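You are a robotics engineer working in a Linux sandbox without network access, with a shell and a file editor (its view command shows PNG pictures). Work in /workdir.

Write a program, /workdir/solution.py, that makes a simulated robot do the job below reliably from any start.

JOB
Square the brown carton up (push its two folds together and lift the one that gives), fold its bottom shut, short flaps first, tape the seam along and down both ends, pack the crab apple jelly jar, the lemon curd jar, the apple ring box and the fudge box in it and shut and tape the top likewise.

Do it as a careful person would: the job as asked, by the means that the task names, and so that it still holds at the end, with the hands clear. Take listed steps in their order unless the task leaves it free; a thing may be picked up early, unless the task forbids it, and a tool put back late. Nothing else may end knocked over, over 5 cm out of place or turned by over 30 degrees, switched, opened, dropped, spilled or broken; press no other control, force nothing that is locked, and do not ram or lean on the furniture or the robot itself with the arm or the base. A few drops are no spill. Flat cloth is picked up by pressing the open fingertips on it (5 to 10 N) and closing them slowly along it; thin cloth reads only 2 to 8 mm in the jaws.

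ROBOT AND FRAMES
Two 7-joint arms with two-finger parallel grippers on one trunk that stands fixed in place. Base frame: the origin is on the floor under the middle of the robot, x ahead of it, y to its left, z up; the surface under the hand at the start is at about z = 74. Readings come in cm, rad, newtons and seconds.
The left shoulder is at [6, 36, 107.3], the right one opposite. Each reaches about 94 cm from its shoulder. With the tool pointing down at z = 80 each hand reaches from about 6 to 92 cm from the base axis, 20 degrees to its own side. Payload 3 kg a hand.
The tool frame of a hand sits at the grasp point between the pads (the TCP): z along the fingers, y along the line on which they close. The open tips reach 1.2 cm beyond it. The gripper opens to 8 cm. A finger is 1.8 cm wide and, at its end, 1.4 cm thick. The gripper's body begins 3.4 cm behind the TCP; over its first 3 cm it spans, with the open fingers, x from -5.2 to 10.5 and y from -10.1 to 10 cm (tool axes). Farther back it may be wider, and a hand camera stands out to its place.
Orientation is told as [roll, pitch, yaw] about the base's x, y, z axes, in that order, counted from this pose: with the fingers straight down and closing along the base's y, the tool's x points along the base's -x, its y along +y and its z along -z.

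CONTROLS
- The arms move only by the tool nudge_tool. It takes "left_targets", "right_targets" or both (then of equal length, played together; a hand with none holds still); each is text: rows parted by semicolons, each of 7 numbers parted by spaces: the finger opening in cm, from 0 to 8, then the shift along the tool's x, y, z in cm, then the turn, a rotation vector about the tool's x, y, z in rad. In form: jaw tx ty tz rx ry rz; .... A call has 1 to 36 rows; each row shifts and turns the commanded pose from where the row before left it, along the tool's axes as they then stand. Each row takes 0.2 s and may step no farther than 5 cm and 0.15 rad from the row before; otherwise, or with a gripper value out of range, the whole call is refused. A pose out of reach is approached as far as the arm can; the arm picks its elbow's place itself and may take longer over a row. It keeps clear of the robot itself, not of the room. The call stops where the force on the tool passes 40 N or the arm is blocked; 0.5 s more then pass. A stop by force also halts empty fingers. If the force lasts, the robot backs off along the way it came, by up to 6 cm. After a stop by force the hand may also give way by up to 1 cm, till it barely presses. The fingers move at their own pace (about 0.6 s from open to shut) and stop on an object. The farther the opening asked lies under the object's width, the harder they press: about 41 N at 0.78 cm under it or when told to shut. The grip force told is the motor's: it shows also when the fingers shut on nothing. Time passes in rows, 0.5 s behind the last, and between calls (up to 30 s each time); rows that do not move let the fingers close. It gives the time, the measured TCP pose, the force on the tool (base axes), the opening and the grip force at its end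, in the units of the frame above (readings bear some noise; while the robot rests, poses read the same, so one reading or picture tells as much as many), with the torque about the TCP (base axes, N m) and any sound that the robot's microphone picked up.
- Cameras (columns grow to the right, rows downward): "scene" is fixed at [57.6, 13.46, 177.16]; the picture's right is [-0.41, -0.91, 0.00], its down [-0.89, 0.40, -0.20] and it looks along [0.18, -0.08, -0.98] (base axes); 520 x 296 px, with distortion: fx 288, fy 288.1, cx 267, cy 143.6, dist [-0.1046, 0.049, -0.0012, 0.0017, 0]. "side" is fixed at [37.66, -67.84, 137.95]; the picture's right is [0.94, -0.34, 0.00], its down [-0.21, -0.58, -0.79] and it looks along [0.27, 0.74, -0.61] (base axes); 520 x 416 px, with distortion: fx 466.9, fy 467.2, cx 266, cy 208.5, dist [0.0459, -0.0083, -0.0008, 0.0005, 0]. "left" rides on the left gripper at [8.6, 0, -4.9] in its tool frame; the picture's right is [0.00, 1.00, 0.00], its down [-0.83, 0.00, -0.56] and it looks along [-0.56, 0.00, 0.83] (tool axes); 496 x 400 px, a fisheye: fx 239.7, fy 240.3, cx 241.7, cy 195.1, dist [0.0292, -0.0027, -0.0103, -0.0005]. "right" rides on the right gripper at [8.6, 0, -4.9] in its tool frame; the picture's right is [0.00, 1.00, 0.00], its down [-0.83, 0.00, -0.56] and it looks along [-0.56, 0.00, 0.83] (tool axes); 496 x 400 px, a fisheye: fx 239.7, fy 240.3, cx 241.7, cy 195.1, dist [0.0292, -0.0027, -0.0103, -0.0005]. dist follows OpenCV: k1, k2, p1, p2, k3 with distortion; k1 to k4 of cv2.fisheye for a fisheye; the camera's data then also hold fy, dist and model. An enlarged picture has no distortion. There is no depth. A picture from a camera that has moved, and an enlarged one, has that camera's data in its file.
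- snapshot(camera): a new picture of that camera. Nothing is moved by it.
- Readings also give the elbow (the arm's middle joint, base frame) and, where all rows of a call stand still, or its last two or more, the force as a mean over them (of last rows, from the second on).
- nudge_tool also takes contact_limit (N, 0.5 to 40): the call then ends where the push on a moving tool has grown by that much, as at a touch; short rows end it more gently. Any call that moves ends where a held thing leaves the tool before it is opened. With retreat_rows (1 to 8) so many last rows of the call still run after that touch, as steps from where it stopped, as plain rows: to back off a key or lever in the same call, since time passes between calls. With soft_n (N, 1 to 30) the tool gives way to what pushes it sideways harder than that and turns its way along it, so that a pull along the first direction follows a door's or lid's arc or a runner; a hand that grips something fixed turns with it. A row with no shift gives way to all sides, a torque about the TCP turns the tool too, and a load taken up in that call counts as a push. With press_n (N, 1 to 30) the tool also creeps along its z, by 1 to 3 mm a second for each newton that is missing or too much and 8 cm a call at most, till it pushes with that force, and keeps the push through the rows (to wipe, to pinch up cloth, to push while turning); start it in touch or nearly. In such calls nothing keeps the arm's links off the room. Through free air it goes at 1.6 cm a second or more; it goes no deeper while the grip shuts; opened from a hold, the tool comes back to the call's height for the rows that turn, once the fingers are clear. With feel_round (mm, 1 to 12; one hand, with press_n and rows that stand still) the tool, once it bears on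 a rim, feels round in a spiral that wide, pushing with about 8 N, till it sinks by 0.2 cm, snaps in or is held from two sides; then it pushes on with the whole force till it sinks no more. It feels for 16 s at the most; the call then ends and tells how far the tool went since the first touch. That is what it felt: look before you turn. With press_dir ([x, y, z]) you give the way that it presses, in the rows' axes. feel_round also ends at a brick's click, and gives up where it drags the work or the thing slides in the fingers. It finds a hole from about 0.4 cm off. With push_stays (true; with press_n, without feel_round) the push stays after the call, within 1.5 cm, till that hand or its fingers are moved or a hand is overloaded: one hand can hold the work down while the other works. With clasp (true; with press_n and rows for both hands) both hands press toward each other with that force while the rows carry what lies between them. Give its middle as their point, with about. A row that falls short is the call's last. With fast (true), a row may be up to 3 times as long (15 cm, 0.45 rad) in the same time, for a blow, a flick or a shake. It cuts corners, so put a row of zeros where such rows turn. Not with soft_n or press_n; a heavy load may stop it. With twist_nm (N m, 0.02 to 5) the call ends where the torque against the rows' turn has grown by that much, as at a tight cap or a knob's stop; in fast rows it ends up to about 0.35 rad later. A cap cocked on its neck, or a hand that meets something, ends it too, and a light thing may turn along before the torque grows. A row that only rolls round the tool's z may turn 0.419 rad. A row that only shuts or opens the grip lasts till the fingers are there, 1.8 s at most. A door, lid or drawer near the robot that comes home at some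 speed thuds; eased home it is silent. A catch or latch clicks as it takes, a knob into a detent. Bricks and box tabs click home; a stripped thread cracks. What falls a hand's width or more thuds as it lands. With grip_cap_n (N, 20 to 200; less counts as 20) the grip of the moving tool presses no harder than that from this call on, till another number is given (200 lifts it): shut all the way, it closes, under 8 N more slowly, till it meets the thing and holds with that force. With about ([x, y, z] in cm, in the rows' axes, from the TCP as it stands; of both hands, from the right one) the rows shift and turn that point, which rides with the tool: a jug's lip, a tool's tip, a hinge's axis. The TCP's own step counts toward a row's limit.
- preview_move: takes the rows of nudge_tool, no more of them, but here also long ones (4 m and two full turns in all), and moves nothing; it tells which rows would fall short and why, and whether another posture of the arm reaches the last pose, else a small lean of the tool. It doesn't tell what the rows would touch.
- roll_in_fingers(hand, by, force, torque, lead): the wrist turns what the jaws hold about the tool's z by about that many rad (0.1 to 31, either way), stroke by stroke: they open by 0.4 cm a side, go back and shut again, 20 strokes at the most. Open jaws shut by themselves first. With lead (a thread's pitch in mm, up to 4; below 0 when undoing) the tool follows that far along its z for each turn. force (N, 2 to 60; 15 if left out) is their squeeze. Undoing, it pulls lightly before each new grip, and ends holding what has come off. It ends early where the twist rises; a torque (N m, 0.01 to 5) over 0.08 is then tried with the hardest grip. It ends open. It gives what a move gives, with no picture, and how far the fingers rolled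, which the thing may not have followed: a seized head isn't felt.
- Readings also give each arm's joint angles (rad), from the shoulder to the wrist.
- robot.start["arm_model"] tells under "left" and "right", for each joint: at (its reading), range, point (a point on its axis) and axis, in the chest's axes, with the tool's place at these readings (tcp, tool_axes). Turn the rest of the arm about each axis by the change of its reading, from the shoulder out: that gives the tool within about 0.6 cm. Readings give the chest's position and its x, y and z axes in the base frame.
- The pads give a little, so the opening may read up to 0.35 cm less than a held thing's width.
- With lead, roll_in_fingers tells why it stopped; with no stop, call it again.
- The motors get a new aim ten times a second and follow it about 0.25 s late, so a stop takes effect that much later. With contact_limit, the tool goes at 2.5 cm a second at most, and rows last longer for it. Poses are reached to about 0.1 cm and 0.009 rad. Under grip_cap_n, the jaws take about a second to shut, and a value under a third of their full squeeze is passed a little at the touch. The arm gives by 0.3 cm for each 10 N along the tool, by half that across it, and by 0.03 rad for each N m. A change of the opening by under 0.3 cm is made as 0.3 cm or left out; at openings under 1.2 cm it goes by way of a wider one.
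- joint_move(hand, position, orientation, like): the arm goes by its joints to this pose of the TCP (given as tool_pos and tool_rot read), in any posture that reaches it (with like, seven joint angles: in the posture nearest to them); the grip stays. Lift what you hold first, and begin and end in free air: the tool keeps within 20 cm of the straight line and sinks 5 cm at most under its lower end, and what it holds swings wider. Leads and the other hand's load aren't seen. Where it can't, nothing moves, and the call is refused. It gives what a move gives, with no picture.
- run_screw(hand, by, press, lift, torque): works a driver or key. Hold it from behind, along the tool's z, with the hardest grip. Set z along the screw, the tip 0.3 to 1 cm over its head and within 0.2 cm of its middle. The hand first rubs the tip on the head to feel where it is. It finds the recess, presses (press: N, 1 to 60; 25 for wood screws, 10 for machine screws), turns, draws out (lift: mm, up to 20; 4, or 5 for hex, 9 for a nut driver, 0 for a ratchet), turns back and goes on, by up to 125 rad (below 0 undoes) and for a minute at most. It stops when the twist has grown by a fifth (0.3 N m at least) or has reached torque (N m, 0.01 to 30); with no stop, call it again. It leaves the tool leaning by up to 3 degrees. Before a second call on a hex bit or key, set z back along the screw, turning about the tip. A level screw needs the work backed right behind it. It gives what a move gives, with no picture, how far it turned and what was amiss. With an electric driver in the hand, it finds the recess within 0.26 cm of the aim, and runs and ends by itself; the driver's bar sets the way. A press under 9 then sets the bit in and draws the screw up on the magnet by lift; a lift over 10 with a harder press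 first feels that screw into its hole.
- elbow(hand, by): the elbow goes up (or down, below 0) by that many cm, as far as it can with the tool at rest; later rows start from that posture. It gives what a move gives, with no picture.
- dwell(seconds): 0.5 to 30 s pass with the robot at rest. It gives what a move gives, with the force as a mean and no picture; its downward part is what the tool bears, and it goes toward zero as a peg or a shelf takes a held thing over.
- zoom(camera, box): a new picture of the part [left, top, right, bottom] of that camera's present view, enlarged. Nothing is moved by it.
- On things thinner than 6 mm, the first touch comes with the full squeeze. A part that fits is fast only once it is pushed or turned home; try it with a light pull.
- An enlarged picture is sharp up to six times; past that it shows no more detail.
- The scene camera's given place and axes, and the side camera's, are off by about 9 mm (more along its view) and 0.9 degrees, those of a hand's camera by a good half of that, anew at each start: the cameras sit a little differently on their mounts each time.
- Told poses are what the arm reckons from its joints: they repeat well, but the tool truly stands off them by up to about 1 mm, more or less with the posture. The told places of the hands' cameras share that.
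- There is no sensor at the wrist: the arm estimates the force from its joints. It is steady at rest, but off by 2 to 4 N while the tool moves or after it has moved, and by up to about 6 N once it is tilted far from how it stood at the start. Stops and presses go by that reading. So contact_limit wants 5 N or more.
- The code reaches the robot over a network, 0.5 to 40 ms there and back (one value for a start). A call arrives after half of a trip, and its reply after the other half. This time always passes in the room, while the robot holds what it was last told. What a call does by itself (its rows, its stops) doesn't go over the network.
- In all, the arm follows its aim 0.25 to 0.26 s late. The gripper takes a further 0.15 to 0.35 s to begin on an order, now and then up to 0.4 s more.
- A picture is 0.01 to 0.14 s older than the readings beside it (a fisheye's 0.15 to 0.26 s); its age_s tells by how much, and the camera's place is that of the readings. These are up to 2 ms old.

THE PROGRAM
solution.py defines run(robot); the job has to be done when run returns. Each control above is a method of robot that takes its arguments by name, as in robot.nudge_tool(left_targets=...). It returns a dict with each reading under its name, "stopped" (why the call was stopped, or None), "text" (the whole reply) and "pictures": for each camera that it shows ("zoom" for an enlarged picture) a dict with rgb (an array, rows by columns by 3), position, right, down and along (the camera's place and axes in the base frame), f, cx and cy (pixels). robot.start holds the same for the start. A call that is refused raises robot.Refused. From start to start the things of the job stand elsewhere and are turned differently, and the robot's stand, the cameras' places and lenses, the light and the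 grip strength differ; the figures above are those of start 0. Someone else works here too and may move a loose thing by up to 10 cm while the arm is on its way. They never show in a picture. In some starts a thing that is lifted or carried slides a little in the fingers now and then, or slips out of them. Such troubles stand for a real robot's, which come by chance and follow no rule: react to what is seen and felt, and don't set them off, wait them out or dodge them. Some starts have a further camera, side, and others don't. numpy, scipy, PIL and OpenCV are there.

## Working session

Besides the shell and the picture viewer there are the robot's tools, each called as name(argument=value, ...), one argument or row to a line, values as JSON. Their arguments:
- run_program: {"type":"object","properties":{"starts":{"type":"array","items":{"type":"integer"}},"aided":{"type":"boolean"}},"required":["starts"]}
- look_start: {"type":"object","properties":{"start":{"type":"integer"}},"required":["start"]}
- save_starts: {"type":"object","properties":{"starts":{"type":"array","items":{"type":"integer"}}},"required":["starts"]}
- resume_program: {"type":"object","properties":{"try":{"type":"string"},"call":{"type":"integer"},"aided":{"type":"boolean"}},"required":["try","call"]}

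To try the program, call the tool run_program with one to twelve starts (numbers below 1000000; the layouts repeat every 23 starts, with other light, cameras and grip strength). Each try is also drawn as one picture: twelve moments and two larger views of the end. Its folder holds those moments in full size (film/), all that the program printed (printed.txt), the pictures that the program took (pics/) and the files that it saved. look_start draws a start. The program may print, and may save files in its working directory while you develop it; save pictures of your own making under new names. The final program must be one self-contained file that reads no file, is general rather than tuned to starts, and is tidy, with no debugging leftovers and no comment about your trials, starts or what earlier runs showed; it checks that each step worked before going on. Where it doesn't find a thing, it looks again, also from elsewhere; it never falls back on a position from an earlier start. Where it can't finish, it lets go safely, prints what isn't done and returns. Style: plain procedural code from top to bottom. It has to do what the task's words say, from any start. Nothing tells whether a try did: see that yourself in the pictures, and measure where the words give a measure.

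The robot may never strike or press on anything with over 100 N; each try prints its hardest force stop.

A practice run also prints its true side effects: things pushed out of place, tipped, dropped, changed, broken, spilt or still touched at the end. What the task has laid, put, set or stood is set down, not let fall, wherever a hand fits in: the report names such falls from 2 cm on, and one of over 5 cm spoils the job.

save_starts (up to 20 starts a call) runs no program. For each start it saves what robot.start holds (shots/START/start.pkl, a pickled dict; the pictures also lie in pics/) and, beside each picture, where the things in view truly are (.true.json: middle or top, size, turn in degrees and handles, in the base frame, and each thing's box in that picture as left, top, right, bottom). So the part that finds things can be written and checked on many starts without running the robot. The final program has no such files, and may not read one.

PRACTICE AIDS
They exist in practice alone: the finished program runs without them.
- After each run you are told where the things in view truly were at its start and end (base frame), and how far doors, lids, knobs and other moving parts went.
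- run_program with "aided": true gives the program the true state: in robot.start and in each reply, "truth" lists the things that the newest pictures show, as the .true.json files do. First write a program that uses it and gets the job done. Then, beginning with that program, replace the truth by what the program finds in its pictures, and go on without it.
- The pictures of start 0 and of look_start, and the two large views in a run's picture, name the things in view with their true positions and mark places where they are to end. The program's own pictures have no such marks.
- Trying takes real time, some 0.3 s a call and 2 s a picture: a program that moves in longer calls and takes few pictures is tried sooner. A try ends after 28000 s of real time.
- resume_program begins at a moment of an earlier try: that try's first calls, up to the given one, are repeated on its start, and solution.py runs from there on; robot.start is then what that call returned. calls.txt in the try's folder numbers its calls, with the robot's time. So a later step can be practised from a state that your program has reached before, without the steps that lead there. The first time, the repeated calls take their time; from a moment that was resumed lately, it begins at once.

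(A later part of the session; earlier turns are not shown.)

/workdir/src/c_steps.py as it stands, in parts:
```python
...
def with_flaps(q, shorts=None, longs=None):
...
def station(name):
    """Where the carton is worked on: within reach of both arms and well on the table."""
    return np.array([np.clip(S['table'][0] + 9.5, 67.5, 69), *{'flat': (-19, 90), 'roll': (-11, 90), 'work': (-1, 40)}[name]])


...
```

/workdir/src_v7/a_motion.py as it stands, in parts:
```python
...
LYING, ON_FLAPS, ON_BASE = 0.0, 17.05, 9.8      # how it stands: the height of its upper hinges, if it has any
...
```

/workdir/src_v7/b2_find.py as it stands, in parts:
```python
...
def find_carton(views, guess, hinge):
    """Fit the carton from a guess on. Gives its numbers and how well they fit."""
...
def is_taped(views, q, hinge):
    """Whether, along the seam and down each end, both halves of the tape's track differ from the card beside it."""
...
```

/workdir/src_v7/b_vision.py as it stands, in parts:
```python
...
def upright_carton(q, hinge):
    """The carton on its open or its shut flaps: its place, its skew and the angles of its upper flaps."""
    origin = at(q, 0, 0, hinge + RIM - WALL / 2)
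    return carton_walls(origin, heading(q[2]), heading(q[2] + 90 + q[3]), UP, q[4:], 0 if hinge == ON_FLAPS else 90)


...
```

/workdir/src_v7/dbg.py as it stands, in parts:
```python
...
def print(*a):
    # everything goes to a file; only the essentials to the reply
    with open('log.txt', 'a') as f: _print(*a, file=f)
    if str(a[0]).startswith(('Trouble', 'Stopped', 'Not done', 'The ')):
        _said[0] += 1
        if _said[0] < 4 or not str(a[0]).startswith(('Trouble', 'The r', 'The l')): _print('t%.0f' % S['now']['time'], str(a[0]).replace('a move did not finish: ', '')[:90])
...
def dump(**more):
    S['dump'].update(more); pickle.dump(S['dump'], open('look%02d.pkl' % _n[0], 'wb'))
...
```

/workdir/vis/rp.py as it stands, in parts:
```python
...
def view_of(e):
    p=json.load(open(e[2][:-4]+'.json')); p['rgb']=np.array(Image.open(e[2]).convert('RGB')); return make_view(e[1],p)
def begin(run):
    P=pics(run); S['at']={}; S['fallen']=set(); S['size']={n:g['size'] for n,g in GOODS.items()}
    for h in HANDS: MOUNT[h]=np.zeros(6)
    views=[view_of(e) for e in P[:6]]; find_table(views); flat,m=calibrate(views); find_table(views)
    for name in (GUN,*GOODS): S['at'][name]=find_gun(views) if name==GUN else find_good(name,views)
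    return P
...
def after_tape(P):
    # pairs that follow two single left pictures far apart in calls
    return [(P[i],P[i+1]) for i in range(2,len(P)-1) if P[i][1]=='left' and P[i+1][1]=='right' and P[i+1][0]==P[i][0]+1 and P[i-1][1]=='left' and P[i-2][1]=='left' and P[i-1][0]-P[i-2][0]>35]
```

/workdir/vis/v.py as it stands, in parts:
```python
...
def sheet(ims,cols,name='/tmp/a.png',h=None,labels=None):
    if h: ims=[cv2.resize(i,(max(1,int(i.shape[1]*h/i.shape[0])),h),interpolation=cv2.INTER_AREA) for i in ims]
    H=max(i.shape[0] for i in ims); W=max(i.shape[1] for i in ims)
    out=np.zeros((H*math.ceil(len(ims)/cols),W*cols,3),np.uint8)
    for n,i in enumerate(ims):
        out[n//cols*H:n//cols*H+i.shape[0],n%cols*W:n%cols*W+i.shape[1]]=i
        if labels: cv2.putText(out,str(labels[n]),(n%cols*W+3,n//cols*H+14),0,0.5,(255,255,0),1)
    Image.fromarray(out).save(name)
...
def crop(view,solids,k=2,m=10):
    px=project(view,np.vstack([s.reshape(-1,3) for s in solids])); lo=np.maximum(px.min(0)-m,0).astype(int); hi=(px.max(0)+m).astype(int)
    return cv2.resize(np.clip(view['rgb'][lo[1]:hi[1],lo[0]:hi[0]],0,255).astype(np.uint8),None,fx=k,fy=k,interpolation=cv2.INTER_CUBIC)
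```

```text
truly, at the start (base frame, cm): crab apple jelly jar middle [60.5, 26.0, 77.1], turned -101.0 degrees; brown carton inside top [60.6, 7.8, 81.8], turned -92.0 degrees; lemon curd jar middle [68.3, -21.3, 77.1], turned 118.0 degrees; apple ring box middle [81.8, 26.7, 77.0], turned -143.0 degrees; fudge box middle [79.1, -28.1, 76.0], turned -11.0 degrees; brown carton right bottom flap middle [56.1, -10.1, 74.4], turned to -0.0 degrees (shut 90.0, open 0.0); brown carton back wall middle [64.5, -7.3, 75.1], turned to 178.0 degrees (shut 90.0, open 0.0); brown carton back bottom flap middle [55.8, -7.1, 75.1], turned to 0.0 degrees (shut 90.0, open 0.0); brown carton left bottom flap middle [56.7, 10.9, 74.8], turned to 0.0 degrees (shut 90.0, open 0.0); brown carton back top flap middle [73.1, -7.5, 75.1], turned to 0.0 degrees (shut 90.0, open 0.0); brown carton front bottom flap middle [56.2, 7.9, 74.2], turned to 0.0 degrees (shut 90.0, open 0.0); brown carton left wall middle [64.9, 10.7, 74.8], turned to 2.0 degrees (shut 90.0, open 0.0)
truly, at the end (base frame, cm): brown carton middle [73.7, -6.3, 79.0], turned -139.0 degrees; crab apple jelly jar middle [67.3, -7.2, 77.8], turned -100.0 degrees; brown carton inside top [68.7, -0.5, 74.8], turned -139.0 degrees; lemon curd jar middle [69.2, 5.4, 77.8], turned -131.0 degrees; apple ring box middle [73.9, 0.0, 77.7], turned 131.0 degrees; fudge box middle [62.6, -1.9, 76.7], turned 130.0 degrees; brown carton right top flap middle [63.1, -5.1, 83.4], turned to 89.7 degrees (shut 90.0, open 0.0); brown carton right wall middle [60.3, -7.7, 79.0], turned to 87.6 degrees (shut 90.0, open 0.0); brown carton back top flap middle [65.7, 2.0, 83.8], turned to 89.9 degrees (shut 90.0, open 0.0); brown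 carton back wall middle [63.2, 4.9, 79.0], turned to 92.4 degrees (shut 90.0, open 0.0); brown carton front top flap middle [71.2, -3.5, 83.8], turned to 90.0 degrees (shut 90.0, open 0.0); brown carton left top flap middle [73.7, 3.6, 83.4], turned to 89.7 degrees (shut 90.0, open 0.0); brown carton left wall middle [76.5, 6.3, 79.0], turned to 87.6 degrees (shut 90.0, open 0.0); red tape gun middle [82.8, 41.9, 76.9], turned 0.0 degrees; brown carton back bottom flap middle [65.7, 2.0, 74.2], turned to 90.0 degrees (shut 90.0, open 0.0); brown carton front bottom flap middle [71.2, -3.5, 74.2], turned to 90.0 degrees (shut 90.0, open 0.0)
truly, parts that move: brown carton right bottom flap turns from 90 (shut) to 0 (open) degrees: -0 at the start, -0 to 116.5 on the way, 89.7 at the end; brown carton back wall turns from 90 (shut) to 0 (open) degrees: 178 at the start, 45 to 178 on the way, 92.4 at the end; brown carton back bottom flap turns from 90 (shut) to 0 (open) degrees: 0 at the start, -1.5 to 90.3 on the way, 90 at the end; brown carton left bottom flap turns from 90 (shut) to 0 (open) degrees: 0 at the start, 0 to 113 on the way, 89.7 at the end; brown carton back top flap turns from 90 (shut) to 0 (open) degrees: 0 at the start, -125.8 to 90.3 on the way, 89.9 at the end; brown carton front bottom flap turns from 90 (shut) to 0 (open) degrees: 0 at the start, -1.3 to 90.3 on the way, 90 at the end; brown carton left wall turns from 90 (shut) to 0 (open) degrees: 2 at the start, 2 to 135 on the way, 87.6 at the end; brown carton left top flap turns from 90 (shut) to 0 (open) degrees: 0 at the start, -124.7 to 103.6 on the way, 89.7 at the end
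The carton is packed and taped.

start 228: the program ran to its end; ended at 1169 s after 532 calls; force stops 0; side effects: none; picture: runs/097_start228/film.png
truly, at the start (base frame, cm): brown carton middle [70.2, 6.6, 74.2], turned -95.0 degrees; crab apple jelly jar middle [62.6, 26.8, 77.1], turned -55.0 degrees; brown carton inside top [66.0, 7.0, 81.8], turned -95.0 degrees; lemon curd jar middle [72.3, -21.7, 77.1], turned -8.0 degrees; apple ring box middle [72.0, 23.1, 77.0], turned 6.0 degrees; fudge box middle [85.0, -29.5, 76.0], turned 177.0 degrees; brown carton left bottom flap middle [62.3, 10.3, 74.8], turned to 0.0 degrees (shut 90.0, open 0.0); brown carton back bottom flap middle [60.4, -7.6, 75.1], turned to 0.0 degrees (shut 90.0, open 0.0); brown carton right bottom flap middle [60.5, -10.6, 74.4], turned to -0.0 degrees (shut 90.0, open 0.0); brown carton front bottom flap middle [61.6, 7.3, 74.2], turned to 0.0 degrees (shut 90.0, open 0.0); brown carton left wall middle [70.5, 9.6, 74.8], turned to 2.0 degrees (shut 90.0, open 0.0); brown carton right wall middle [68.7, -11.4, 74.4], turned to 2.0 degrees (shut 90.0, open 0.0); brown carton back wall middle [69.0, -8.3, 75.1], turned to 178.0 degrees (shut 90.0, open 0.0); red tape gun middle [71.9, 43.2, 76.9], turned -4.0 degrees; brown carton left top flap middle [78.7, 8.9, 74.8], turned to 0.0 degrees (shut 90.0, open 0.0); brown carton front top flap middle [78.8, 5.9, 74.2], turned to 0.0 degrees (shut 90.0, open 0.0)
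truly, at the end (base frame, cm): brown carton middle [72.7, -6.5, 79.0], turned -140.0 degrees; crab apple jelly jar middle [66.4, -7.2, 77.8], turned -76.0 degrees; brown carton inside top [67.8, -0.6, 74.8], turned -140.0 degrees; lemon curd jar middle [68.4, 5.5, 77.8], turned 103.0 degrees; apple ring box middle [72.9, 0.2, 77.7], turned -50.0 degrees; fudge box middle [61.8, -1.7, 76.7], turned -51.0 degrees; brown carton right top flap middle [62.2, -5.1, 83.4], turned to 89.8 degrees (shut 90.0, open 0.0); brown carton right wall middle [59.3, -7.6, 79.0], turned to 87.5 degrees (shut 90.0, open 0.0); brown carton back top flap middle [64.8, 2.0, 83.8], turned to 90.1 degrees (shut 90.0, open 0.0); brown carton front top flap middle [70.3, -3.6, 83.8], turned to 90.1 degrees (shut 90.0, open 0.0); brown carton back wall middle [62.4, 4.9, 79.0], turned to 92.5 degrees (shut 90.0, open 0.0); red tape gun middle [72.9, 43.7, 76.9], turned 0.0 degrees; brown carton left top flap middle [72.9, 3.5, 83.4], turned to 89.8 degrees (shut 90.0, open 0.0); brown carton right bottom flap middle [62.2, -5.1, 74.5], turned to 89.7 degrees (shut 90.0, open 0.0); brown carton left wall middle [75.7, 6.0, 79.0], turned to 87.5 degrees (shut 90.0, open 0.0); brown carton back bottom flap middle [64.8, 2.0, 74.2], turned to 90.0 degrees (shut 90.0, open 0.0)
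truly, parts that move: brown carton left bottom flap turns from 90 (shut) to 0 (open) degrees: 0 at the start, 0 to 115.2 on the way, 89.7 at the end; brown carton back bottom flap turns from 90 (shut) to 0 (open) degrees: 0 at the start, -1.5 to 90.3 on the way, 90 at the end; brown carton right bottom flap turns from 90 (shut) to 0 (open) degrees: -0 at the start, -0 to 115.8 on the way, 89.7 at the end; brown carton front bottom flap turns from 90 (shut) to 0 (open) degrees: 0 at the start, -5.4 to 90.3 on the way, 90 at the end; brown carton left wall turns from 90 (shut) to 0 (open) degrees: 2 at the start, 2 to 135 on the way, 87.5 at the end; brown carton right wall turns from 90 (shut) to 0 (open) degrees: 2 at the start, 2 to 135 on the way, 87.5 at the end; brown carton back wall turns from 90 (shut) to 0 (open) degrees: 178 at the start, 45 to 178 on the way, 92.5 at the end; brown carton left top flap turns from 90 (shut) to 0 (open) degrees: 0 at the start, -123.4 to 104.1 on the way, 89.8 at the end
Trouble: a move did not finish: stopped in row 6 (left hand): the held thing left the tool; the commanded pose is now the measured one
The carton is packed and taped.

start 229: the program ran to its end; ended at 1047 s after 460 calls; force stops 0; side effects: none; picture: runs/097_start229/film.png
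truly, at the start (base frame, cm): brown carton middle [72.7, 14.1, 74.2], turned -99.0 degrees; crab apple jelly jar middle [57.2, 34.7, 77.1], turned 160.0 degrees; brown carton inside top [68.6, 14.8, 81.8], turned -99.0 degrees; lemon curd jar middle [72.6, -26.6, 77.1], turned 94.0 degrees; apple ring box middle [82.2, 33.9, 77.0], turned -105.0 degrees; fudge box middle [71.4, -16.0, 76.0], turned 156.0 degrees; brown carton back bottom flap middle [61.8, 0.7, 75.1], turned to 0.0 degrees (shut 90.0, open 0.0); brown carton back wall middle [70.4, -0.7, 75.1], turned to 178.0 degrees (shut 90.0, open 0.0); brown carton left bottom flap middle [65.1, 18.4, 74.8], turned to 0.0 degrees (shut 90.0, open 0.0); brown carton front bottom flap middle [64.2, 15.5, 74.2], turned to 0.0 degrees (shut 90.0, open 0.0); brown carton back top flap middle [78.9, -2.1, 75.1], turned to 0.0 degrees (shut 90.0, open 0.0); brown carton left wall middle [73.2, 17.1, 74.8], turned to 2.0 degrees (shut 90.0, open 0.0)
truly, at the end (base frame, cm): brown carton middle [73.2, -6.2, 79.0], turned -139.0 degrees; crab apple jelly jar middle [66.9, -6.9, 77.8], turned 132.0 degrees; brown carton inside top [68.2, -0.4, 74.8], turned -139.0 degrees; lemon curd jar middle [69.1, 5.6, 77.8], turned -149.0 degrees; apple ring box middle [73.3, 0.3, 77.7], turned 130.0 degrees; fudge box middle [62.2, -1.8, 76.7], turned -50.0 degrees; brown carton right top flap middle [62.6, -5.0, 83.4], turned to 89.8 degrees (shut 90.0, open 0.0); brown carton right wall middle [59.8, -7.6, 79.0], turned to 87.5 degrees (shut 90.0, open 0.0); brown carton back top flap middle [65.2, 2.1, 83.8], turned to 90.1 degrees (shut 90.0, open 0.0); brown carton back wall middle [62.7, 5.0, 79.0], turned to 92.5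 degrees (shut 90.0, open 0.0); brown carton front top flap middle [70.7, -3.3, 83.8], turned to 90.1 degrees (shut 90.0, open 0.0); brown carton left top flap middle [73.3, 3.7, 83.4], turned to 89.8 degrees (shut 90.0, open 0.0); brown carton left wall middle [76.1, 6.3, 79.0], turned to 87.5 degrees (shut 90.0, open 0.0); brown carton back bottom flap middle [65.2, 2.1, 74.2], turned to 90.0 degrees (shut 90.0, open 0.0); brown carton front bottom flap middle [70.7, -3.3, 74.2], turned to 90.0 degrees (shut 90.0, open 0.0); red tape gun middle [79.1, 50.6, 76.9], turned 10.0 degrees
truly, parts that move: brown carton back bottom flap turns from 90 (shut) to 0 (open) degrees: 0 at the start, -2.8 to 90.3 on the way, 90 at the end; brown carton back wall turns from 90 (shut) to 0 (open) degrees: 178 at the start, 45 to 178 on the way, 92.5 at the end; brown carton left bottom flap turns from 90 (shut) to 0 (open) degrees: 0 at the start, 0 to 113.3 on the way, 89.7 at the end; brown carton front bottom flap turns from 90 (shut) to 0 (open) degrees: 0 at the start, -0.9 to 90.3 on the way, 90 at the end; brown carton back top flap turns from 90 (shut) to 0 (open) degrees: 0 at the start, -127.6 to 90.3 on the way, 90.1 at the end; brown carton left wall turns from 90 (shut) to 0 (open) degrees: 2 at the start, 2 to 135 on the way, 87.5 at the end; brown carton left top flap turns from 90 (shut) to 0 (open) degrees: 0 at the start, -126.3 to 103.9 on the way, 89.8 at the end; brown carton front top flap turns from 90 (shut) to 0 (open) degrees: 0 at the start, -123.1 to 90.3 on the way, 90.1 at the end
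The carton is packed and taped.

start 230: the program ran to its end; ended at 1029 s after 451 calls; force stops 0; side effects: none; picture: runs/097_start230/film.png
truly, at the start (base frame, cm): brown carton middle [73.0, 12.5, 74.2], turned -90.0 degrees; crab apple jelly jar middle [55.9, 22.4, 77.1], turned -130.0 degrees; brown carton inside top [68.8, 12.5, 81.8], turned -90.0 degrees; lemon curd jar middle [70.3, -16.9, 77.1], turned 107.0 degrees; apple ring box middle [77.2, 29.0, 77.0], turned 180.0 degrees; fudge box middle [67.6, -27.2, 76.0], turned -27.0 degrees; brown carton right bottom flap middle [64.8, -5.5, 74.4], turned to -0.0 degrees (shut 90.0, open 0.0); brown carton back bottom flap middle [64.4, -2.5, 75.1], turned to 0.0 degrees (shut 90.0, open 0.0); brown carton left bottom flap middle [64.8, 15.5, 74.8], turned to 0.0 degrees (shut 90.0, open 0.0); brown carton front bottom flap middle [64.4, 12.5, 74.2], turned to 0.0 degrees (shut 90.0, open 0.0); brown carton right wall middle [73.0, -5.6, 74.4], turned to 2.0 degrees (shut 90.0, open 0.0); brown carton back wall middle [73.0, -2.5, 75.1], turned to 178.0 degrees (shut 90.0, open 0.0); brown carton left wall middle [73.0, 15.5, 74.8], turned to 2.0 degrees (shut 90.0, open 0.0); brown carton right top flap middle [81.2, -5.5, 74.4], turned to -0.0 degrees (shut 90.0, open 0.0); brown carton back top flap middle [81.6, -2.5, 75.1], turned to 0.0 degrees (shut 90.0, open 0.0); red tape gun middle [72.9, 43.8, 76.9], turned 0.0 degrees
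truly, at the end (base frame, cm): brown carton middle [72.9, -6.6, 79.0], turned -140.0 degrees; crab apple jelly jar middle [66.6, -7.2, 77.8], turned -148.0 degrees; brown carton inside top [68.0, -0.7, 74.8], turned -140.0 degrees; lemon curd jar middle [68.7, 5.3, 77.8], turned -150.0 degrees; apple ring box middle [73.1, 0.0, 77.7], turned 129.0 degrees; fudge box middle [62.0, -1.8, 76.7], turned 130.0 degrees; brown carton right top flap middle [62.4, -5.2, 83.4], turned to 89.9 degrees (shut 90.0, open 0.0); brown carton right wall middle [59.6, -7.7, 79.0], turned to 87.5 degrees (shut 90.0, open 0.0); brown carton back top flap middle [65.1, 1.9, 83.8], turned to 90.2 degrees (shut 90.0, open 0.0); brown carton front top flap middle [70.5, -3.6, 83.8], turned to 90.2 degrees (shut 90.0, open 0.0); brown carton back wall middle [62.6, 4.8, 79.0], turned to 92.5 degrees (shut 90.0, open 0.0); red tape gun middle [73.4, 44.0, 76.9], turned 2.0 degrees; brown carton left top flap middle [73.2, 3.4, 83.4], turned to 89.9 degrees (shut 90.0, open 0.0); brown carton right bottom flap middle [62.4, -5.2, 74.5], turned to 89.7 degrees (shut 90.0, open 0.0); brown carton left wall middle [76.0, 6.0, 79.0], turned to 87.5 degrees (shut 90.0, open 0.0); brown carton back bottom flap middle [65.1, 1.9, 74.2], turned to 90.0 degrees (shut 90.0, open 0.0)
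truly, parts that move: brown carton right bottom flap turns from 90 (shut) to 0 (open) degrees: -0 at the start, -0 to 118 on the way, 89.7 at the end; brown carton back bottom flap turns from 90 (shut) to 0 (open) degrees: 0 at the start, -1.5 to 90.3 on the way, 90 at the end; brown carton left bottom flap turns from 90 (shut) to 0 (open) degrees: 0 at the start, 0 to 113.3 on the way, 89.7 at the end; brown carton front bottom flap turns from 90 (shut) to 0 (open) degrees: 0 at the start, -0.7 to 90.3 on the way, 90 at the end; brown carton right wall turns from 90 (shut) to 0 (open) degrees: 2 at the start, 2 to 135 on the way, 87.5 at the end; brown carton back wall turns from 90 (shut) to 0 (open) degrees: 178 at the start, 45 to 178 on the way, 92.5 at the end; brown carton left wall turns from 90 (shut) to 0 (open) degrees: 2 at the start, 2 to 135 on the way, 87.5 at the end; brown carton right top flap turns from 90 (shut) to 0 (open) degrees: -0 at the start, -124.4 to 104.1 on the way, 89.9 at the end
The carton is packed and taped.

start 231: the program ran to its end; ended at 1050 s after 462 calls; force stops 0; side effects: none; picture: runs/097_start231/film.png
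truly, at the start (base frame, cm): brown carton middle [70.0, 3.7, 74.2], turned -77.0 degrees; crab apple jelly jar middle [73.1, 24.5, 77.1], turned -38.0 degrees; brown carton inside top [65.9, 2.7, 81.8], turned -77.0 degrees; lemon curd jar middle [84.3, -23.4, 77.1], turned 99.0 degrees; apple ring box middle [90.6, 13.6, 77.0], turned -57.0 degrees; fudge box middle [76.0, -29.7, 76.0], turned -94.0 degrees; brown carton back bottom flap middle [65.0, -12.9, 75.1], turned to 0.0 degrees (shut 90.0, open 0.0); brown carton back wall middle [73.4, -10.9, 75.1], turned to 178.0 degrees (shut 90.0, open 0.0); brown carton left bottom flap middle [61.2, 4.7, 74.8], turned to 0.0 degrees (shut 90.0, open 0.0); brown carton front bottom flap middle [61.6, 1.7, 74.2], turned to 0.0 degrees (shut 90.0, open 0.0); brown carton left wall middle [69.3, 6.6, 74.8], turned to 2.0 degrees (shut 90.0, open 0.0); brown carton back top flap middle [81.8, -8.9, 75.1], turned to 0.0 degrees (shut 90.0, open 0.0); brown carton left top flap middle [77.3, 8.5, 74.8], turned to 0.0 degrees (shut 90.0, open 0.0); brown carton front top flap middle [78.4, 5.7, 74.2], turned to 0.0 degrees (shut 90.0, open 0.0)
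truly, at the end (base frame, cm): brown carton middle [74.1, -6.1, 79.0], turned -139.0 degrees; crab apple jelly jar middle [67.7, -6.9, 77.8], turned -45.0 degrees; brown carton inside top [69.0, -0.3, 74.8], turned -139.0 degrees; lemon curd jar middle [69.6, 5.7, 77.8], turned -136.0 degrees; apple ring box middle [74.4, 0.2, 77.7], turned -48.0 degrees; fudge box middle [63.1, -2.0, 76.7], turned -49.0 degrees; brown carton right top flap middle [63.5, -5.0, 83.4], turned to 89.7 degrees (shut 90.0, open 0.0); brown carton right wall middle [60.8, -7.6, 79.0], turned to 87.5 degrees (shut 90.0, open 0.0); brown carton back top flap middle [66.0, 2.1, 83.8], turned to 89.9 degrees (shut 90.0, open 0.0); brown carton back wall middle [63.5, 5.0, 79.0], turned to 92.5 degrees (shut 90.0, open 0.0); brown carton front top flap middle [71.6, -3.2, 83.8], turned to 89.9 degrees (shut 90.0, open 0.0); brown carton left top flap middle [74.1, 3.9, 83.4], turned to 89.7 degrees (shut 90.0, open 0.0); brown carton left wall middle [76.8, 6.5, 79.0], turned to 87.5 degrees (shut 90.0, open 0.0); brown carton back bottom flap middle [66.0, 2.1, 74.2], turned to 90.0 degrees (shut 90.0, open 0.0); red tape gun middle [84.7, 41.1, 76.9], turned 7.0 degrees; brown carton front bottom flap middle [71.6, -3.2, 74.2], turned to 90.0 degrees (shut 90.0, open 0.0)
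truly, parts that move: brown carton back bottom flap turns from 90 (shut) to 0 (open) degrees: 0 at the start, -1.5 to 90.3 on the way, 90 at the end; brown carton back wall turns from 90 (shut) to 0 (open) degrees: 178 at the start, 45 to 178 on the way, 92.5 at the end; brown carton left bottom flap turns from 90 (shut) to 0 (open) degrees: 0 at the start, 0 to 113.3 on the way, 89.7 at the end; brown carton front bottom flap turns from 90 (shut) to 0 (open) degrees: 0 at the start, -0.6 to 90.4 on the way, 90 at the end; brown carton left wall turns from 90 (shut) to 0 (open) degrees: 2 at the start, 2 to 135 on the way, 87.5 at the end; brown carton back top flap turns from 90 (shut) to 0 (open) degrees: 0 at the start, -125.3 to 90.3 on the way, 89.9 at the end; brown carton left top flap turns from 90 (shut) to 0 (open) degrees: 0 at the start, -123.3 to 102.7 on the way, 89.7 at the end; brown carton front top flap turns from 90 (shut) to 0 (open) degrees: 0 at the start, -126.2 to 90.3 on the way, 89.9 at the end
The carton is packed and taped.

start 232: the program ran to its end; ended at 1032 s after 460 calls; force stops 0; side effects: none; picture: runs/097_start232/film.png
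truly, at the start (base frame, cm): brown carton middle [68.2, 1.3, 74.2], turned -89.0 degrees; crab apple jelly jar middle [66.5, 19.2, 77.1], turned 17.0 degrees; brown carton inside top [64.0, 1.2, 81.8], turned -89.0 degrees; lemon curd jar middle [60.1, -30.5, 77.1], turned 2.0 degrees; apple ring box middle [80.1, 22.2, 77.0], turned 148.0 degrees; fudge box middle [68.5, -36.3, 76.0], turned -151.0 degrees; brown carton back bottom flap middle [59.8, -13.8, 75.1], turned to 0.0 degrees (shut 90.0, open 0.0); brown carton back wall middle [68.4, -13.7, 75.1], turned to 178.0 degrees (shut 90.0, open 0.0); red tape gun middle [72.2, 37.8, 76.9], turned -1.0 degrees; brown carton back top flap middle [77.1, -13.6, 75.1], turned to 0.0 degrees (shut 90.0, open 0.0); brown carton left bottom flap middle [59.9, 4.2, 74.8], turned to 0.0 degrees (shut 90.0, open 0.0); brown carton left wall middle [68.1, 4.3, 74.8], turned to 2.0 degrees (shut 90.0, open 0.0); brown carton front bottom flap middle [59.6, 1.2, 74.2], turned to 0.0 degrees (shut 90.0, open 0.0); brown carton left top flap middle [76.4, 4.4, 74.8], turned to 0.0 degrees (shut 90.0, open 0.0); brown carton front top flap middle [76.8, 1.4, 74.2], turned to 0.0 degrees (shut 90.0, open 0.0)
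truly, at the end (base frame, cm): brown carton middle [74.0, -5.8, 79.0], turned -138.0 degrees; crab apple jelly jar middle [67.7, -6.7, 77.8], turned 9.0 degrees; brown carton inside top [68.8, -0.1, 74.8], turned -138.0 degrees; lemon curd jar middle [69.5, 5.7, 77.8], turned 123.0 degrees; apple ring box middle [73.9, 0.8, 77.7], turned 132.0 degrees; fudge box middle [63.1, -1.7, 76.7], turned -48.0 degrees; brown carton right top flap middle [63.4, -4.8, 83.4], turned to 89.7 degrees (shut 90.0, open 0.0); brown carton right wall middle [60.7, -7.5, 79.0], turned to 87.5 degrees (shut 90.0, open 0.0); red tape gun middle [72.5, 37.8, 76.9], turned 1.0 degrees; brown carton back top flap middle [65.7, 2.3, 83.8], turned to 89.9 degrees (shut 90.0, open 0.0); brown carton back wall middle [63.2, 5.2, 79.0], turned to 92.5 degrees (shut 90.0, open 0.0); brown carton front top flap middle [71.4, -3.0, 83.8], turned to 90.0 degrees (shut 90.0, open 0.0); brown carton left top flap middle [73.8, 4.2, 83.4], turned to 89.7 degrees (shut 90.0, open 0.0); brown carton left wall middle [76.5, 6.9, 79.0], turned to 87.5 degrees (shut 90.0, open 0.0); brown carton back bottom flap middle [65.7, 2.3, 74.2], turned to 90.0 degrees (shut 90.0, open 0.0); brown carton left bottom flap middle [73.8, 4.2, 74.5], turned to 89.7 degrees (shut 90.0, open 0.0)
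truly, parts that move: brown carton back bottom flap turns from 90 (shut) to 0 (open) degrees: 0 at the start, -1.5 to 90.3 on the way, 90 at the end; brown carton back wall turns from 90 (shut) to 0 (open) degrees: 178 at the start, 45 to 178 on the way, 92.5 at the end; brown carton back top flap turns from 90 (shut) to 0 (open) degrees: 0 at the start, -126.5 to 90.3 on the way, 89.9 at the end; brown carton left bottom flap turns from 90 (shut) to 0 (open) degrees: 0 at the start, 0 to 113.6 on the way, 89.7 at the end; brown carton left wall turns from 90 (shut) to 0 (open) degrees: 2 at the start, 2 to 135 on the way, 87.5 at the end; brown carton front bottom flap turns from 90 (shut) to 0 (open) degrees: 0 at the start, -0.7 to 90.3 on the way, 90 at the end; brown carton left top flap turns from 90 (shut) to 0 (open) degrees: 0 at the start, -124.8 to 101.5 on the way, 89.7 at the end; brown carton front top flap turns from 90 (shut) to 0 (open) degrees: 0 at the start, -124.5 to 90.3 on the way, 90 at the end
The carton is packed and taped.

start 233: the program ran to its end; ended at 1238 s after 559 calls; force stops 0; side effects: none; picture: runs/097_start233/film.png
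truly, at the start (base frame, cm): brown carton middle [69.4, 0.6, 74.2], turned -80.0 degrees; crab apple jelly jar middle [64.4, 20.7, 77.1], turned -54.0 degrees; brown carton inside top [65.2, -0.1, 81.8], turned -80.0 degrees; lemon curd jar middle [57.2, -19.0, 77.1], turned -113.0 degrees; apple ring box middle [90.8, 7.8, 77.0], turned -140.0 degrees; fudge box middle [77.3, -34.1, 76.0], turned 75.0 degrees; brown carton back bottom flap middle [63.3, -15.6, 75.1], turned to 0.0 degrees (shut 90.0, open 0.0); brown carton right bottom flap middle [64.2, -18.5, 74.4], turned to -0.0 degrees (shut 90.0, open 0.0); brown carton right wall middle [72.3, -17.2, 74.4], turned to 2.0 degrees (shut 90.0, open 0.0); brown carton back wall middle [71.8, -14.2, 75.1], turned to 178.0 degrees (shut 90.0, open 0.0); brown carton left bottom flap middle [60.7, 2.2, 74.8], turned to 0.0 degrees (shut 90.0, open 0.0); brown carton front bottom flap middle [60.8, -0.8, 74.2], turned to 0.0 degrees (shut 90.0, open 0.0); brown carton back top flap middle [80.4, -12.8, 75.1], turned to 0.0 degrees (shut 90.0, open 0.0); brown carton left wall middle [68.9, 3.6, 74.8], turned to 2.0 degrees (shut 90.0, open 0.0); red tape gun middle [76.1, 36.6, 76.9], turned -2.0 degrees; brown carton left top flap middle [77.0, 4.9, 74.8], turned to 0.0 degrees (shut 90.0, open 0.0)
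truly, at the end (base frame, cm): brown carton middle [73.8, -5.8, 79.0], turned -138.0 degrees; crab apple jelly jar middle [67.6, -6.8, 77.8], turned -60.0 degrees; brown carton inside top [68.7, -0.1, 74.8], turned -138.0 degrees; lemon curd jar middle [68.8, 5.9, 77.8], turned -5.0 degrees; apple ring box middle [73.8, 0.7, 77.7], turned 132.0 degrees; fudge box middle [62.7, -1.4, 76.7], turned 131.0 degrees; brown carton right top flap middle [63.2, -4.8, 83.4], turned to 89.7 degrees (shut 90.0, open 0.0); brown carton right wall middle [60.5, -7.4, 79.0], turned to 87.6 degrees (shut 90.0, open 0.0); brown carton back top flap middle [65.6, 2.4, 83.8], turned to 90.0 degrees (shut 90.0, open 0.0); brown carton back wall middle [63.1, 5.2, 79.0], turned to 92.4 degrees (shut 90.0, open 0.0); red tape gun middle [77.2, 36.3, 76.9], turned -1.0 degrees; brown carton front top flap middle [71.2, -2.9, 83.8], turned to 90.0 degrees (shut 90.0, open 0.0); brown carton left top flap middle [73.6, 4.2, 83.4], turned to 89.7 degrees (shut 90.0, open 0.0); brown carton left wall middle [76.4, 6.9, 79.0], turned to 87.6 degrees (shut 90.0, open 0.0); brown carton right bottom flap middle [63.2, -4.8, 74.5], turned to 89.7 degrees (shut 90.0, open 0.0); brown carton back bottom flap middle [65.6, 2.4, 74.2], turned to 90.0 degrees (shut 90.0, open 0.0)
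truly, parts that move: brown carton back bottom flap turns from 90 (shut) to 0 (open) degrees: 0 at the start, -1.5 to 90.3 on the way, 90 at the end; brown carton right bottom flap turns from 90 (shut) to 0 (open) degrees: -0 at the start, -0 to 117.8 on the way, 89.7 at the end; brown carton right wall turns from 90 (shut) to 0 (open) degrees: 2 at the start, 2 to 135 on the way, 87.6 at the end; brown carton back wall turns from 90 (shut) to 0 (open) degrees: 178 at the start, 45 to 178 on the way, 92.4 at the end; brown carton left bottom flap turns from 90 (shut) to 0 (open) degrees: 0 at the start, 0 to 113.7 on the way, 89.7 at the end; brown carton front bottom flap turns from 90 (shut) to 0 (open) degrees: 0 at the start, -1.3 to 90.4 on the way, 90 at the end; brown carton back top flap turns from 90 (shut) to 0 (open) degrees: 0 at the start, -126.8 to 90.3 on the way, 90 at the end; brown carton left wall turns from 90 (shut) to 0 (open) degrees: 2 at the start, 2 to 135 on the way, 87.6 at the end
Trouble: a move did not finish: stopped in row 13 (left hand): the held thing left the tool; the commanded pose is now the measured one
The carton is packed and taped.

start 234: the program ran to its end; ended at 1149 s after 491 calls; force stops 0; side effects: none; picture: runs/097_start234/film.png
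truly, at the start (base frame, cm): brown carton middle [73.0, 7.5, 74.2], turned -90.0 degrees; crab apple jelly jar middle [62.3, 26.0, 77.1], turned -99.0 degrees; brown carton inside top [68.8, 7.5, 81.8], turned -90.0 degrees; lemon curd jar middle [77.6, -30.7, 77.1], turned 172.0 degrees; apple ring box middle [74.1, 24.9, 77.0], turned 61.0 degrees; fudge box middle [72.2, -22.8, 76.0], turned 150.0 degrees; brown carton back bottom flap middle [64.4, -7.5, 75.1], turned to 0.0 degrees (shut 90.0, open 0.0); brown carton right bottom flap middle [64.8, -10.5, 74.4], turned to -0.0 degrees (shut 90.0, open 0.0); brown carton right wall middle [73.0, -10.5, 74.4], turned to 2.0 degrees (shut 90.0, open 0.0); brown carton back wall middle [73.0, -7.5, 75.1], turned to 178.0 degrees (shut 90.0, open 0.0); brown carton front bottom flap middle [64.4, 7.5, 74.2], turned to 0.0 degrees (shut 90.0, open 0.0); brown carton right top flap middle [81.2, -10.5, 74.4], turned to -0.0 degrees (shut 90.0, open 0.0); brown carton back top flap middle [81.6, -7.5, 75.1], turned to 0.0 degrees (shut 90.0, open 0.0); brown carton left bottom flap middle [64.8, 10.5, 74.8], turned to 0.0 degrees (shut 90.0, open 0.0); brown carton left wall middle [73.0, 10.5, 74.8], turned to 2.0 degrees (shut 90.0, open 0.0); brown carton front top flap middle [81.6, 7.5, 74.2], turned to 0.0 degrees (shut 90.0, open 0.0)
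truly, at the end (base frame, cm): brown carton middle [73.8, -5.8, 79.0], turned -139.0 degrees; crab apple jelly jar middle [67.3, -6.5, 77.8], turned -116.0 degrees; brown carton inside top [68.7, 0.0, 74.8], turned -139.0 degrees; lemon curd jar middle [69.0, 6.0, 77.8], turned -57.0 degrees; apple ring box middle [73.8, 1.0, 77.7], turned -49.0 degrees; fudge box middle [62.8, -1.5, 76.7], turned -49.0 degrees; brown carton right top flap middle [63.3, -4.6, 83.4], turned to 89.7 degrees (shut 90.0, open 0.0); brown carton right wall middle [60.5, -7.3, 79.0], turned to 87.7 degrees (shut 90.0, open 0.0); red tape gun middle [73.1, 39.3, 76.9], turned 1.0 degrees; brown carton back top flap middle [65.7, 2.5, 83.8], turned to 90.0 degrees (shut 90.0, open 0.0); brown carton back wall middle [63.2, 5.4, 79.0], turned to 92.3 degrees (shut 90.0, open 0.0); brown carton front top flap middle [71.3, -2.9, 83.8], turned to 90.0 degrees (shut 90.0, open 0.0); brown carton left top flap middle [73.8, 4.2, 83.4], turned to 89.7 degrees (shut 90.0, open 0.0); brown carton left wall middle [76.5, 6.9, 79.0], turned to 87.7 degrees (shut 90.0, open 0.0); brown carton right bottom flap middle [63.3, -4.6, 74.5], turned to 89.7 degrees (shut 90.0, open 0.0); brown carton back bottom flap middle [65.7, 2.5, 74.2], turned to 90.0 degrees (shut 90.0, open 0.0)
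truly, parts that move: brown carton back bottom flap turns from 90 (shut) to 0 (open) degrees: 0 at the start, -1.5 to 90.3 on the way, 90 at the end; brown carton right bottom flap turns from 90 (shut) to 0 (open) degrees: -0 at the start, -0 to 117.3 on the way, 89.7 at the end; brown carton right wall turns from 90 (shut) to 0 (open) degrees: 2 at the start, 2 to 135 on the way, 87.7 at the end; brown carton back wall turns from 90 (shut) to 0 (open) degrees: 178 at the start, 45 to 178 on the way, 92.3 at the end; brown carton front bottom flap turns from 90 (shut) to 0 (open) degrees: 0 at the start, -1.7 to 90.3 on the way, 90 at the end; brown carton right top flap turns from 90 (shut) to 0 (open) degrees: -0 at the start, -125.1 to 104.1 on the way, 89.7 at the end; brown carton back top flap turns from 90 (shut) to 0 (open) degrees: 0 at the start, -124.4 to 90.3 on the way, 90 at the end; brown carton left bottom flap turns from 90 (shut) to 0 (open) degrees: 0 at the start, 0 to 113.1 on the way, 89.7 at the end
The carton is packed and taped.

start 235: the program ran to its end; ended at 1090 s after 500 calls; force stops 0; side effects: none; picture: runs/097_start235/film.png
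truly, at the start (base frame, cm): crab apple jelly jar middle [57.1, 5.3, 77.1], turned -129.0 degrees; brown carton inside top [68.8, -3.7, 81.8], turned -102.0 degrees; lemon curd jar middle [59.4, -34.0, 77.1], turned -142.0 degrees; apple ring box middle [69.9, 14.6, 77.0], turned -57.0 degrees; fudge box middle [67.7, -44.7, 76.0], turned 44.0 degrees; brown carton left bottom flap middle [65.5, 0.1, 74.8], turned to 0.0 degrees (shut 90.0, open 0.0); brown carton front bottom flap middle [64.4, -2.8, 74.2], turned to 0.0 degrees (shut 90.0, open 0.0); red tape gun middle [79.5, 31.5, 76.9], turned 15.0 degrees; brown carton left wall middle [73.5, -1.7, 74.8], turned to 2.0 degrees (shut 90.0, open 0.0); brown carton back bottom flap middle [61.2, -17.4, 75.1], turned to 0.0 degrees (shut 90.0, open 0.0); brown carton back wall middle [69.7, -19.2, 75.1], turned to 178.0 degrees (shut 90.0, open 0.0); brown carton left top flap middle [81.6, -3.4, 74.8], turned to 0.0 degrees (shut 90.0, open 0.0); brown carton front top flap middle [81.3, -6.5, 74.2], turned to 0.0 degrees (shut 90.0, open 0.0); brown carton back top flap middle [78.1, -21.1, 75.1], turned to 0.0 degrees (shut 90.0, open 0.0)
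truly, at the end (base frame, cm): brown carton middle [73.7, -5.9, 79.0], turned -139.0 degrees; crab apple jelly jar middle [67.3, -6.7, 77.8], turned -113.0 degrees; brown carton inside top [68.6, -0.1, 74.8], turned -139.0 degrees; lemon curd jar middle [69.0, 5.6, 77.8], turned -19.0 degrees; apple ring box middle [73.9, 0.8, 77.7], turned -48.0 degrees; fudge box middle [62.4, -1.7, 76.7], turned 132.0 degrees; brown carton right top flap middle [63.1, -4.8, 83.4], turned to 89.7 degrees (shut 90.0, open 0.0); brown carton right wall middle [60.3, -7.4, 79.0], turned to 87.5 degrees (shut 90.0, open 0.0); brown carton back top flap middle [65.5, 2.4, 83.8], turned to 89.9 degrees (shut 90.0, open 0.0); brown carton back wall middle [63.0, 5.2, 79.0], turned to 92.5 degrees (shut 90.0, open 0.0); brown carton front top flap middle [71.1, -3.0, 83.8], turned to 90.0 degrees (shut 90.0, open 0.0); brown carton left top flap middle [73.6, 4.1, 83.4], turned to 89.7 degrees (shut 90.0, open 0.0); red tape gun middle [80.5, 31.8, 76.9], turned 16.0 degrees; brown carton left wall middle [76.3, 6.8, 79.0], turned to 87.5 degrees (shut 90.0, open 0.0); brown carton back bottom flap middle [65.5, 2.4, 74.2], turned to 90.0 degrees (shut 90.0, open 0.0); brown carton left bottom flap middle [73.6, 4.1, 74.5], turned to 89.7 degrees (shut 90.0, open 0.0)
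truly, parts that move: brown carton left bottom flap turns from 90 (shut) to 0 (open) degrees: 0 at the start, 0 to 114.6 on the way, 89.7 at the end; brown carton front bottom flap turns from 90 (shut) to 0 (open) degrees: 0 at the start, -1.2 to 90.3 on the way, 90 at the end; brown carton left wall turns from 90 (shut) to 0 (open) degrees: 2 at the start, 2 to 135 on the way, 87.5 at the end; brown carton back bottom flap turns from 90 (shut) to 0 (open) degrees: 0 at the start, -1.5 to 90.3 on the way, 90 at the end; brown carton back wall turns from 90 (shut) to 0 (open) degrees: 178 at the start, 45 to 178 on the way, 92.5 at the end; brown carton left top flap turns from 90 (shut) to 0 (open) degrees: 0 at the start, -124.7 to 102.7 on the way, 89.7 at the end; brown carton front top flap turns from 90 (shut) to 0 (open) degrees: 0 at the start, -126.1 to 90.3 on the way, 90 at the end; brown carton back top flap turns from 90 (shut) to 0 (open) degrees: 0 at the start, -126.9 to 90.3 on the way, 89.9 at the end
Trouble: a move did not finish: stopped in row 6 (left hand): the held thing left the tool; the commanded pose is now the measured one
The carton is packed and taped.
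```

```bash
cd /workdir
cmp solution.py solution_v7.py && echo same; ls runs/097_start224 runs/097_start224/film; ls runs/097_start224/pics | wc -l; ls runs/097_start224/pics | tail -8; cat vis/rp.py; cat vis/v.py
```

```text
same
runs/097_start224:
calls.txt
film
film.png
pics
printed.txt
solution.py

runs/097_start224/film:
00_0s.png
01_47s.png
02_73s.png
03_112s.png
04_165s.png
05_238s.png
06_312s.png
07_444s.png
08_618s.png
09_813s.png
10_910s.png
11_1070s.png
150
488_left.json
488_left.png
513_left.json
513_left.png
518_left.json
518_left.png
519_right.json
519_right.png
# replay helpers for runs of the clean build (only pics/)
exec(open('/workdir/vis/v.py').read())
def pics(run):
    fs=sorted(glob.glob(f'/workdir/runs/{run}/pics/*.png'),key=lambda f:int(os.path.basename(f).split('_')[0]))
    return [(int(os.path.basename(f).split('_')[0]),os.path.basename(f)[:-4].split('_')[1],f) for f in fs if not os.path.basename(f).startswith('000')]
def view_of(e):
    p=json.load(open(e[2][:-4]+'.json')); p['rgb']=np.array(Image.open(e[2]).convert('RGB')); return make_view(e[1],p)
def begin(run):
    P=pics(run); S['at']={}; S['fallen']=set(); S['size']={n:g['size'] for n,g in GOODS.items()}
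    for h in HANDS: MOUNT[h]=np.zeros(6)
    views=[view_of(e) for e in P[:6]]; find_table(views); flat,m=calibrate(views); find_table(views)
    for name in (GUN,*GOODS): S['at'][name]=find_gun(views) if name==GUN else find_good(name,views)
    return P
def pairs(P):
    return [(a,b) for a,b in zip(P,P[1:]) if a[1]=='left' and b[1]=='right' and b[0]==a[0]+1]
def after_tape(P):
    # pairs that follow two single left pictures far apart in calls
    return [(P[i],P[i+1]) for i in range(2,len(P)-1) if P[i][1]=='left' and P[i+1][1]=='right' and P[i+1][0]==P[i][0]+1 and P[i-1][1]=='left' and P[i-2][1]=='left' and P[i-1][0]-P[i-2][0]>35]
import sys, pickle, json, glob, time
src=''.join(open('/workdir/src/'+f).read() for f in ('a_motion.py','b_vision.py'))
import os
for f in ('b2_find.py','c_steps.py'):
    if os.path.exists('/workdir/src/'+f): src+=open('/workdir/src/'+f).read()
exec(compile(src,'sol','exec'))
from PIL import Image
S['fallen']=set(); S['size']={n:g['size'] for n,g in GOODS.items()}
np.set_printoptions(precision=2,suppress=True,linewidth=170)
def shot(s):
    st=pickle.load(open(f'/workdir/shots/{s}/start.pkl','rb'))
    T={}
    for f in glob.glob(f'/workdir/shots/{s}/pics/*.true.json'):
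        for t in json.load(open(f))['things']: T[t['name'].replace('brown carton ','')]=t
    for h in HANDS: MOUNT[h][:]=0
    return [make_view(h,st['pictures'][h]) for h in HANDS],T
def flat_truth(T):
    if 'back wall' in T and 'left wall' in T:
        b,l=np.array(T['back wall']['centre']),np.array(T['left wall']['centre'])
        yaw=bearing(l-b); return np.array([*((b+l)/2-1.5*heading(yaw))[:2],yaw,2.0])
def draw(view,solids,k=2,crop=True,col=(0,255,255)):
    im=cv2.resize(np.clip(view['rgb'],0,255).astype(np.uint8),None,fx=k,fy=k,interpolation=cv2.INTER_CUBIC)
    if not solids: return im
    c=np.vstack([s.reshape(-1,3) for s in solids]); a,b,t=edge_points(view,solids)
    px=(project(view,c[a]*(1-t)+c[b]*t)+0.5)*k-0.5
    for p in px: cv2.circle(im,tuple(np.int32(p*8)),5,col,-1,cv2.LINE_AA,3)
    if crop and len(px):
        lo=np.maximum(px.min(0)-25,0).astype(int); hi=(px.max(0)+25).astype(int); im=im[lo[1]:hi[1],lo[0]:hi[0]]
    return im
def sheet(ims,cols,name='/tmp/a.png',h=None,labels=None):
    if h: ims=[cv2.resize(i,(max(1,int(i.shape[1]*h/i.shape[0])),h),interpolation=cv2.INTER_AREA) for i in ims]
    H=max(i.shape[0] for i in ims); W=max(i.shape[1] for i in ims)
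    out=np.zeros((H*math.ceil(len(ims)/cols),W*cols,3),np.uint8)
    for n,i in enumerate(ims):
        out[n//cols*H:n//cols*H+i.shape[0],n%cols*W:n%cols*W+i.shape[1]]=i
        if labels: cv2.putText(out,str(labels[n]),(n%cols*W+3,n//cols*H+14),0,0.5,(255,255,0),1)
    Image.fromarray(out).save(name)
def load(run,n):
    D=pickle.load(open(glob.glob(f'/workdir/runs/{run}*/look{n:02d}.pkl')[0],'rb'))
    MOUNT.update(D['mount'])
    for k in ('table','gun','goods','at','room'):
        if D.get(k) is not None: S[k]=D[k]
    for h in HANDS: S.setdefault(('green',h),(np.array([-0.2,-0.3]),140))
    D['views']=[make_view(h,p) for h,p in D['pics'].items()]
    return D
def crop(view,solids,k=2,m=10):
    px=project(view,np.vstack([s.reshape(-1,3) for s in solids])); lo=np.maximum(px.min(0)-m,0).astype(int); hi=(px.max(0)+m).astype(int)
    return cv2.resize(np.clip(view['rgb'][lo[1]:hi[1],lo[0]:hi[0]],0,255).astype(np.uint8),None,fx=k,fy=k,interpolation=cv2.INTER_CUBIC)
```

View /workdir/runs/097_start227/film.png

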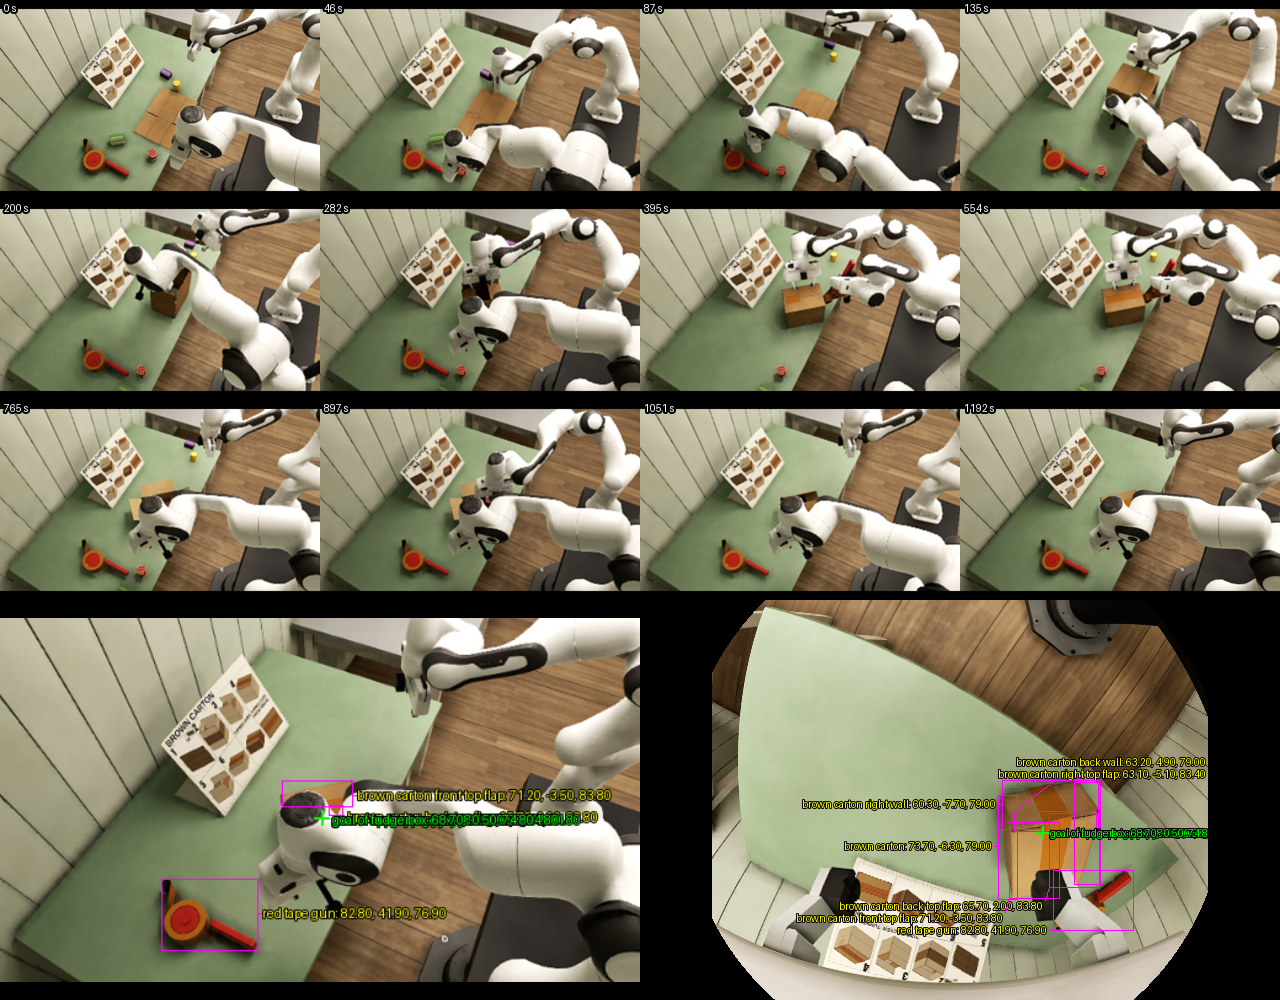

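```bash
cd /workdir/vis; cat > chk.py <<'E'
exec(open('/workdir/vis/rp.py').read())
import io, contextlib
tag=sys.argv[1]; starts=sys.argv[2:]
ims=[];labels=[]
for s in starts:
    run=f'{tag}_start{s}'
    with contextlib.redirect_stdout(io.StringIO()): P=begin(run)
    A=after_tape(P)
    rows_=[]
    for n,(a,b) in enumerate(A):
        views=[view_of(a),view_of(b)]
        best=None
        for hinge in (ON_FLAPS,ON_BASE):
            q,m=find_carton(views,with_flaps(station('work'),90,90),hinge)
            if best is None or m>best[1]: best=(q,m,hinge)
        q,m,hinge=best
        buf=io.StringIO()
        with contextlib.redirect_stdout(buf): ok=is_taped(views,q,hinge)
        print(s,'call',a[0],'hinge',hinge,'merit %.2f'%m,np.round(q[4:]),ok,buf.getvalue().strip())
        rows_.append((hinge,a[0],[crop(v,upright_carton(q,hinge),2,6) for v in views]))
    for hinge in (ON_FLAPS,ON_BASE):
        c=[r for r in rows_ if r[0]==hinge]
        if c:
            ims+=c[-1][2]; labels+=[f'{s} {"bottom" if hinge==ON_FLAPS else "top"} far',f'{s} near']
pickle.dump((ims,labels),open(f'/tmp/chk_{tag}.pkl','wb'))
for k in range(0,len(ims),24):
    sheet(ims[k:k+24],4,f'/tmp/chk_{tag}_{k//24}.png',h=250,labels=labels[k:k+24])
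E
python3 chk.py 097 224 225 226 227 228 229 230 231 232 233 234 235
```

```text
(no output)
```

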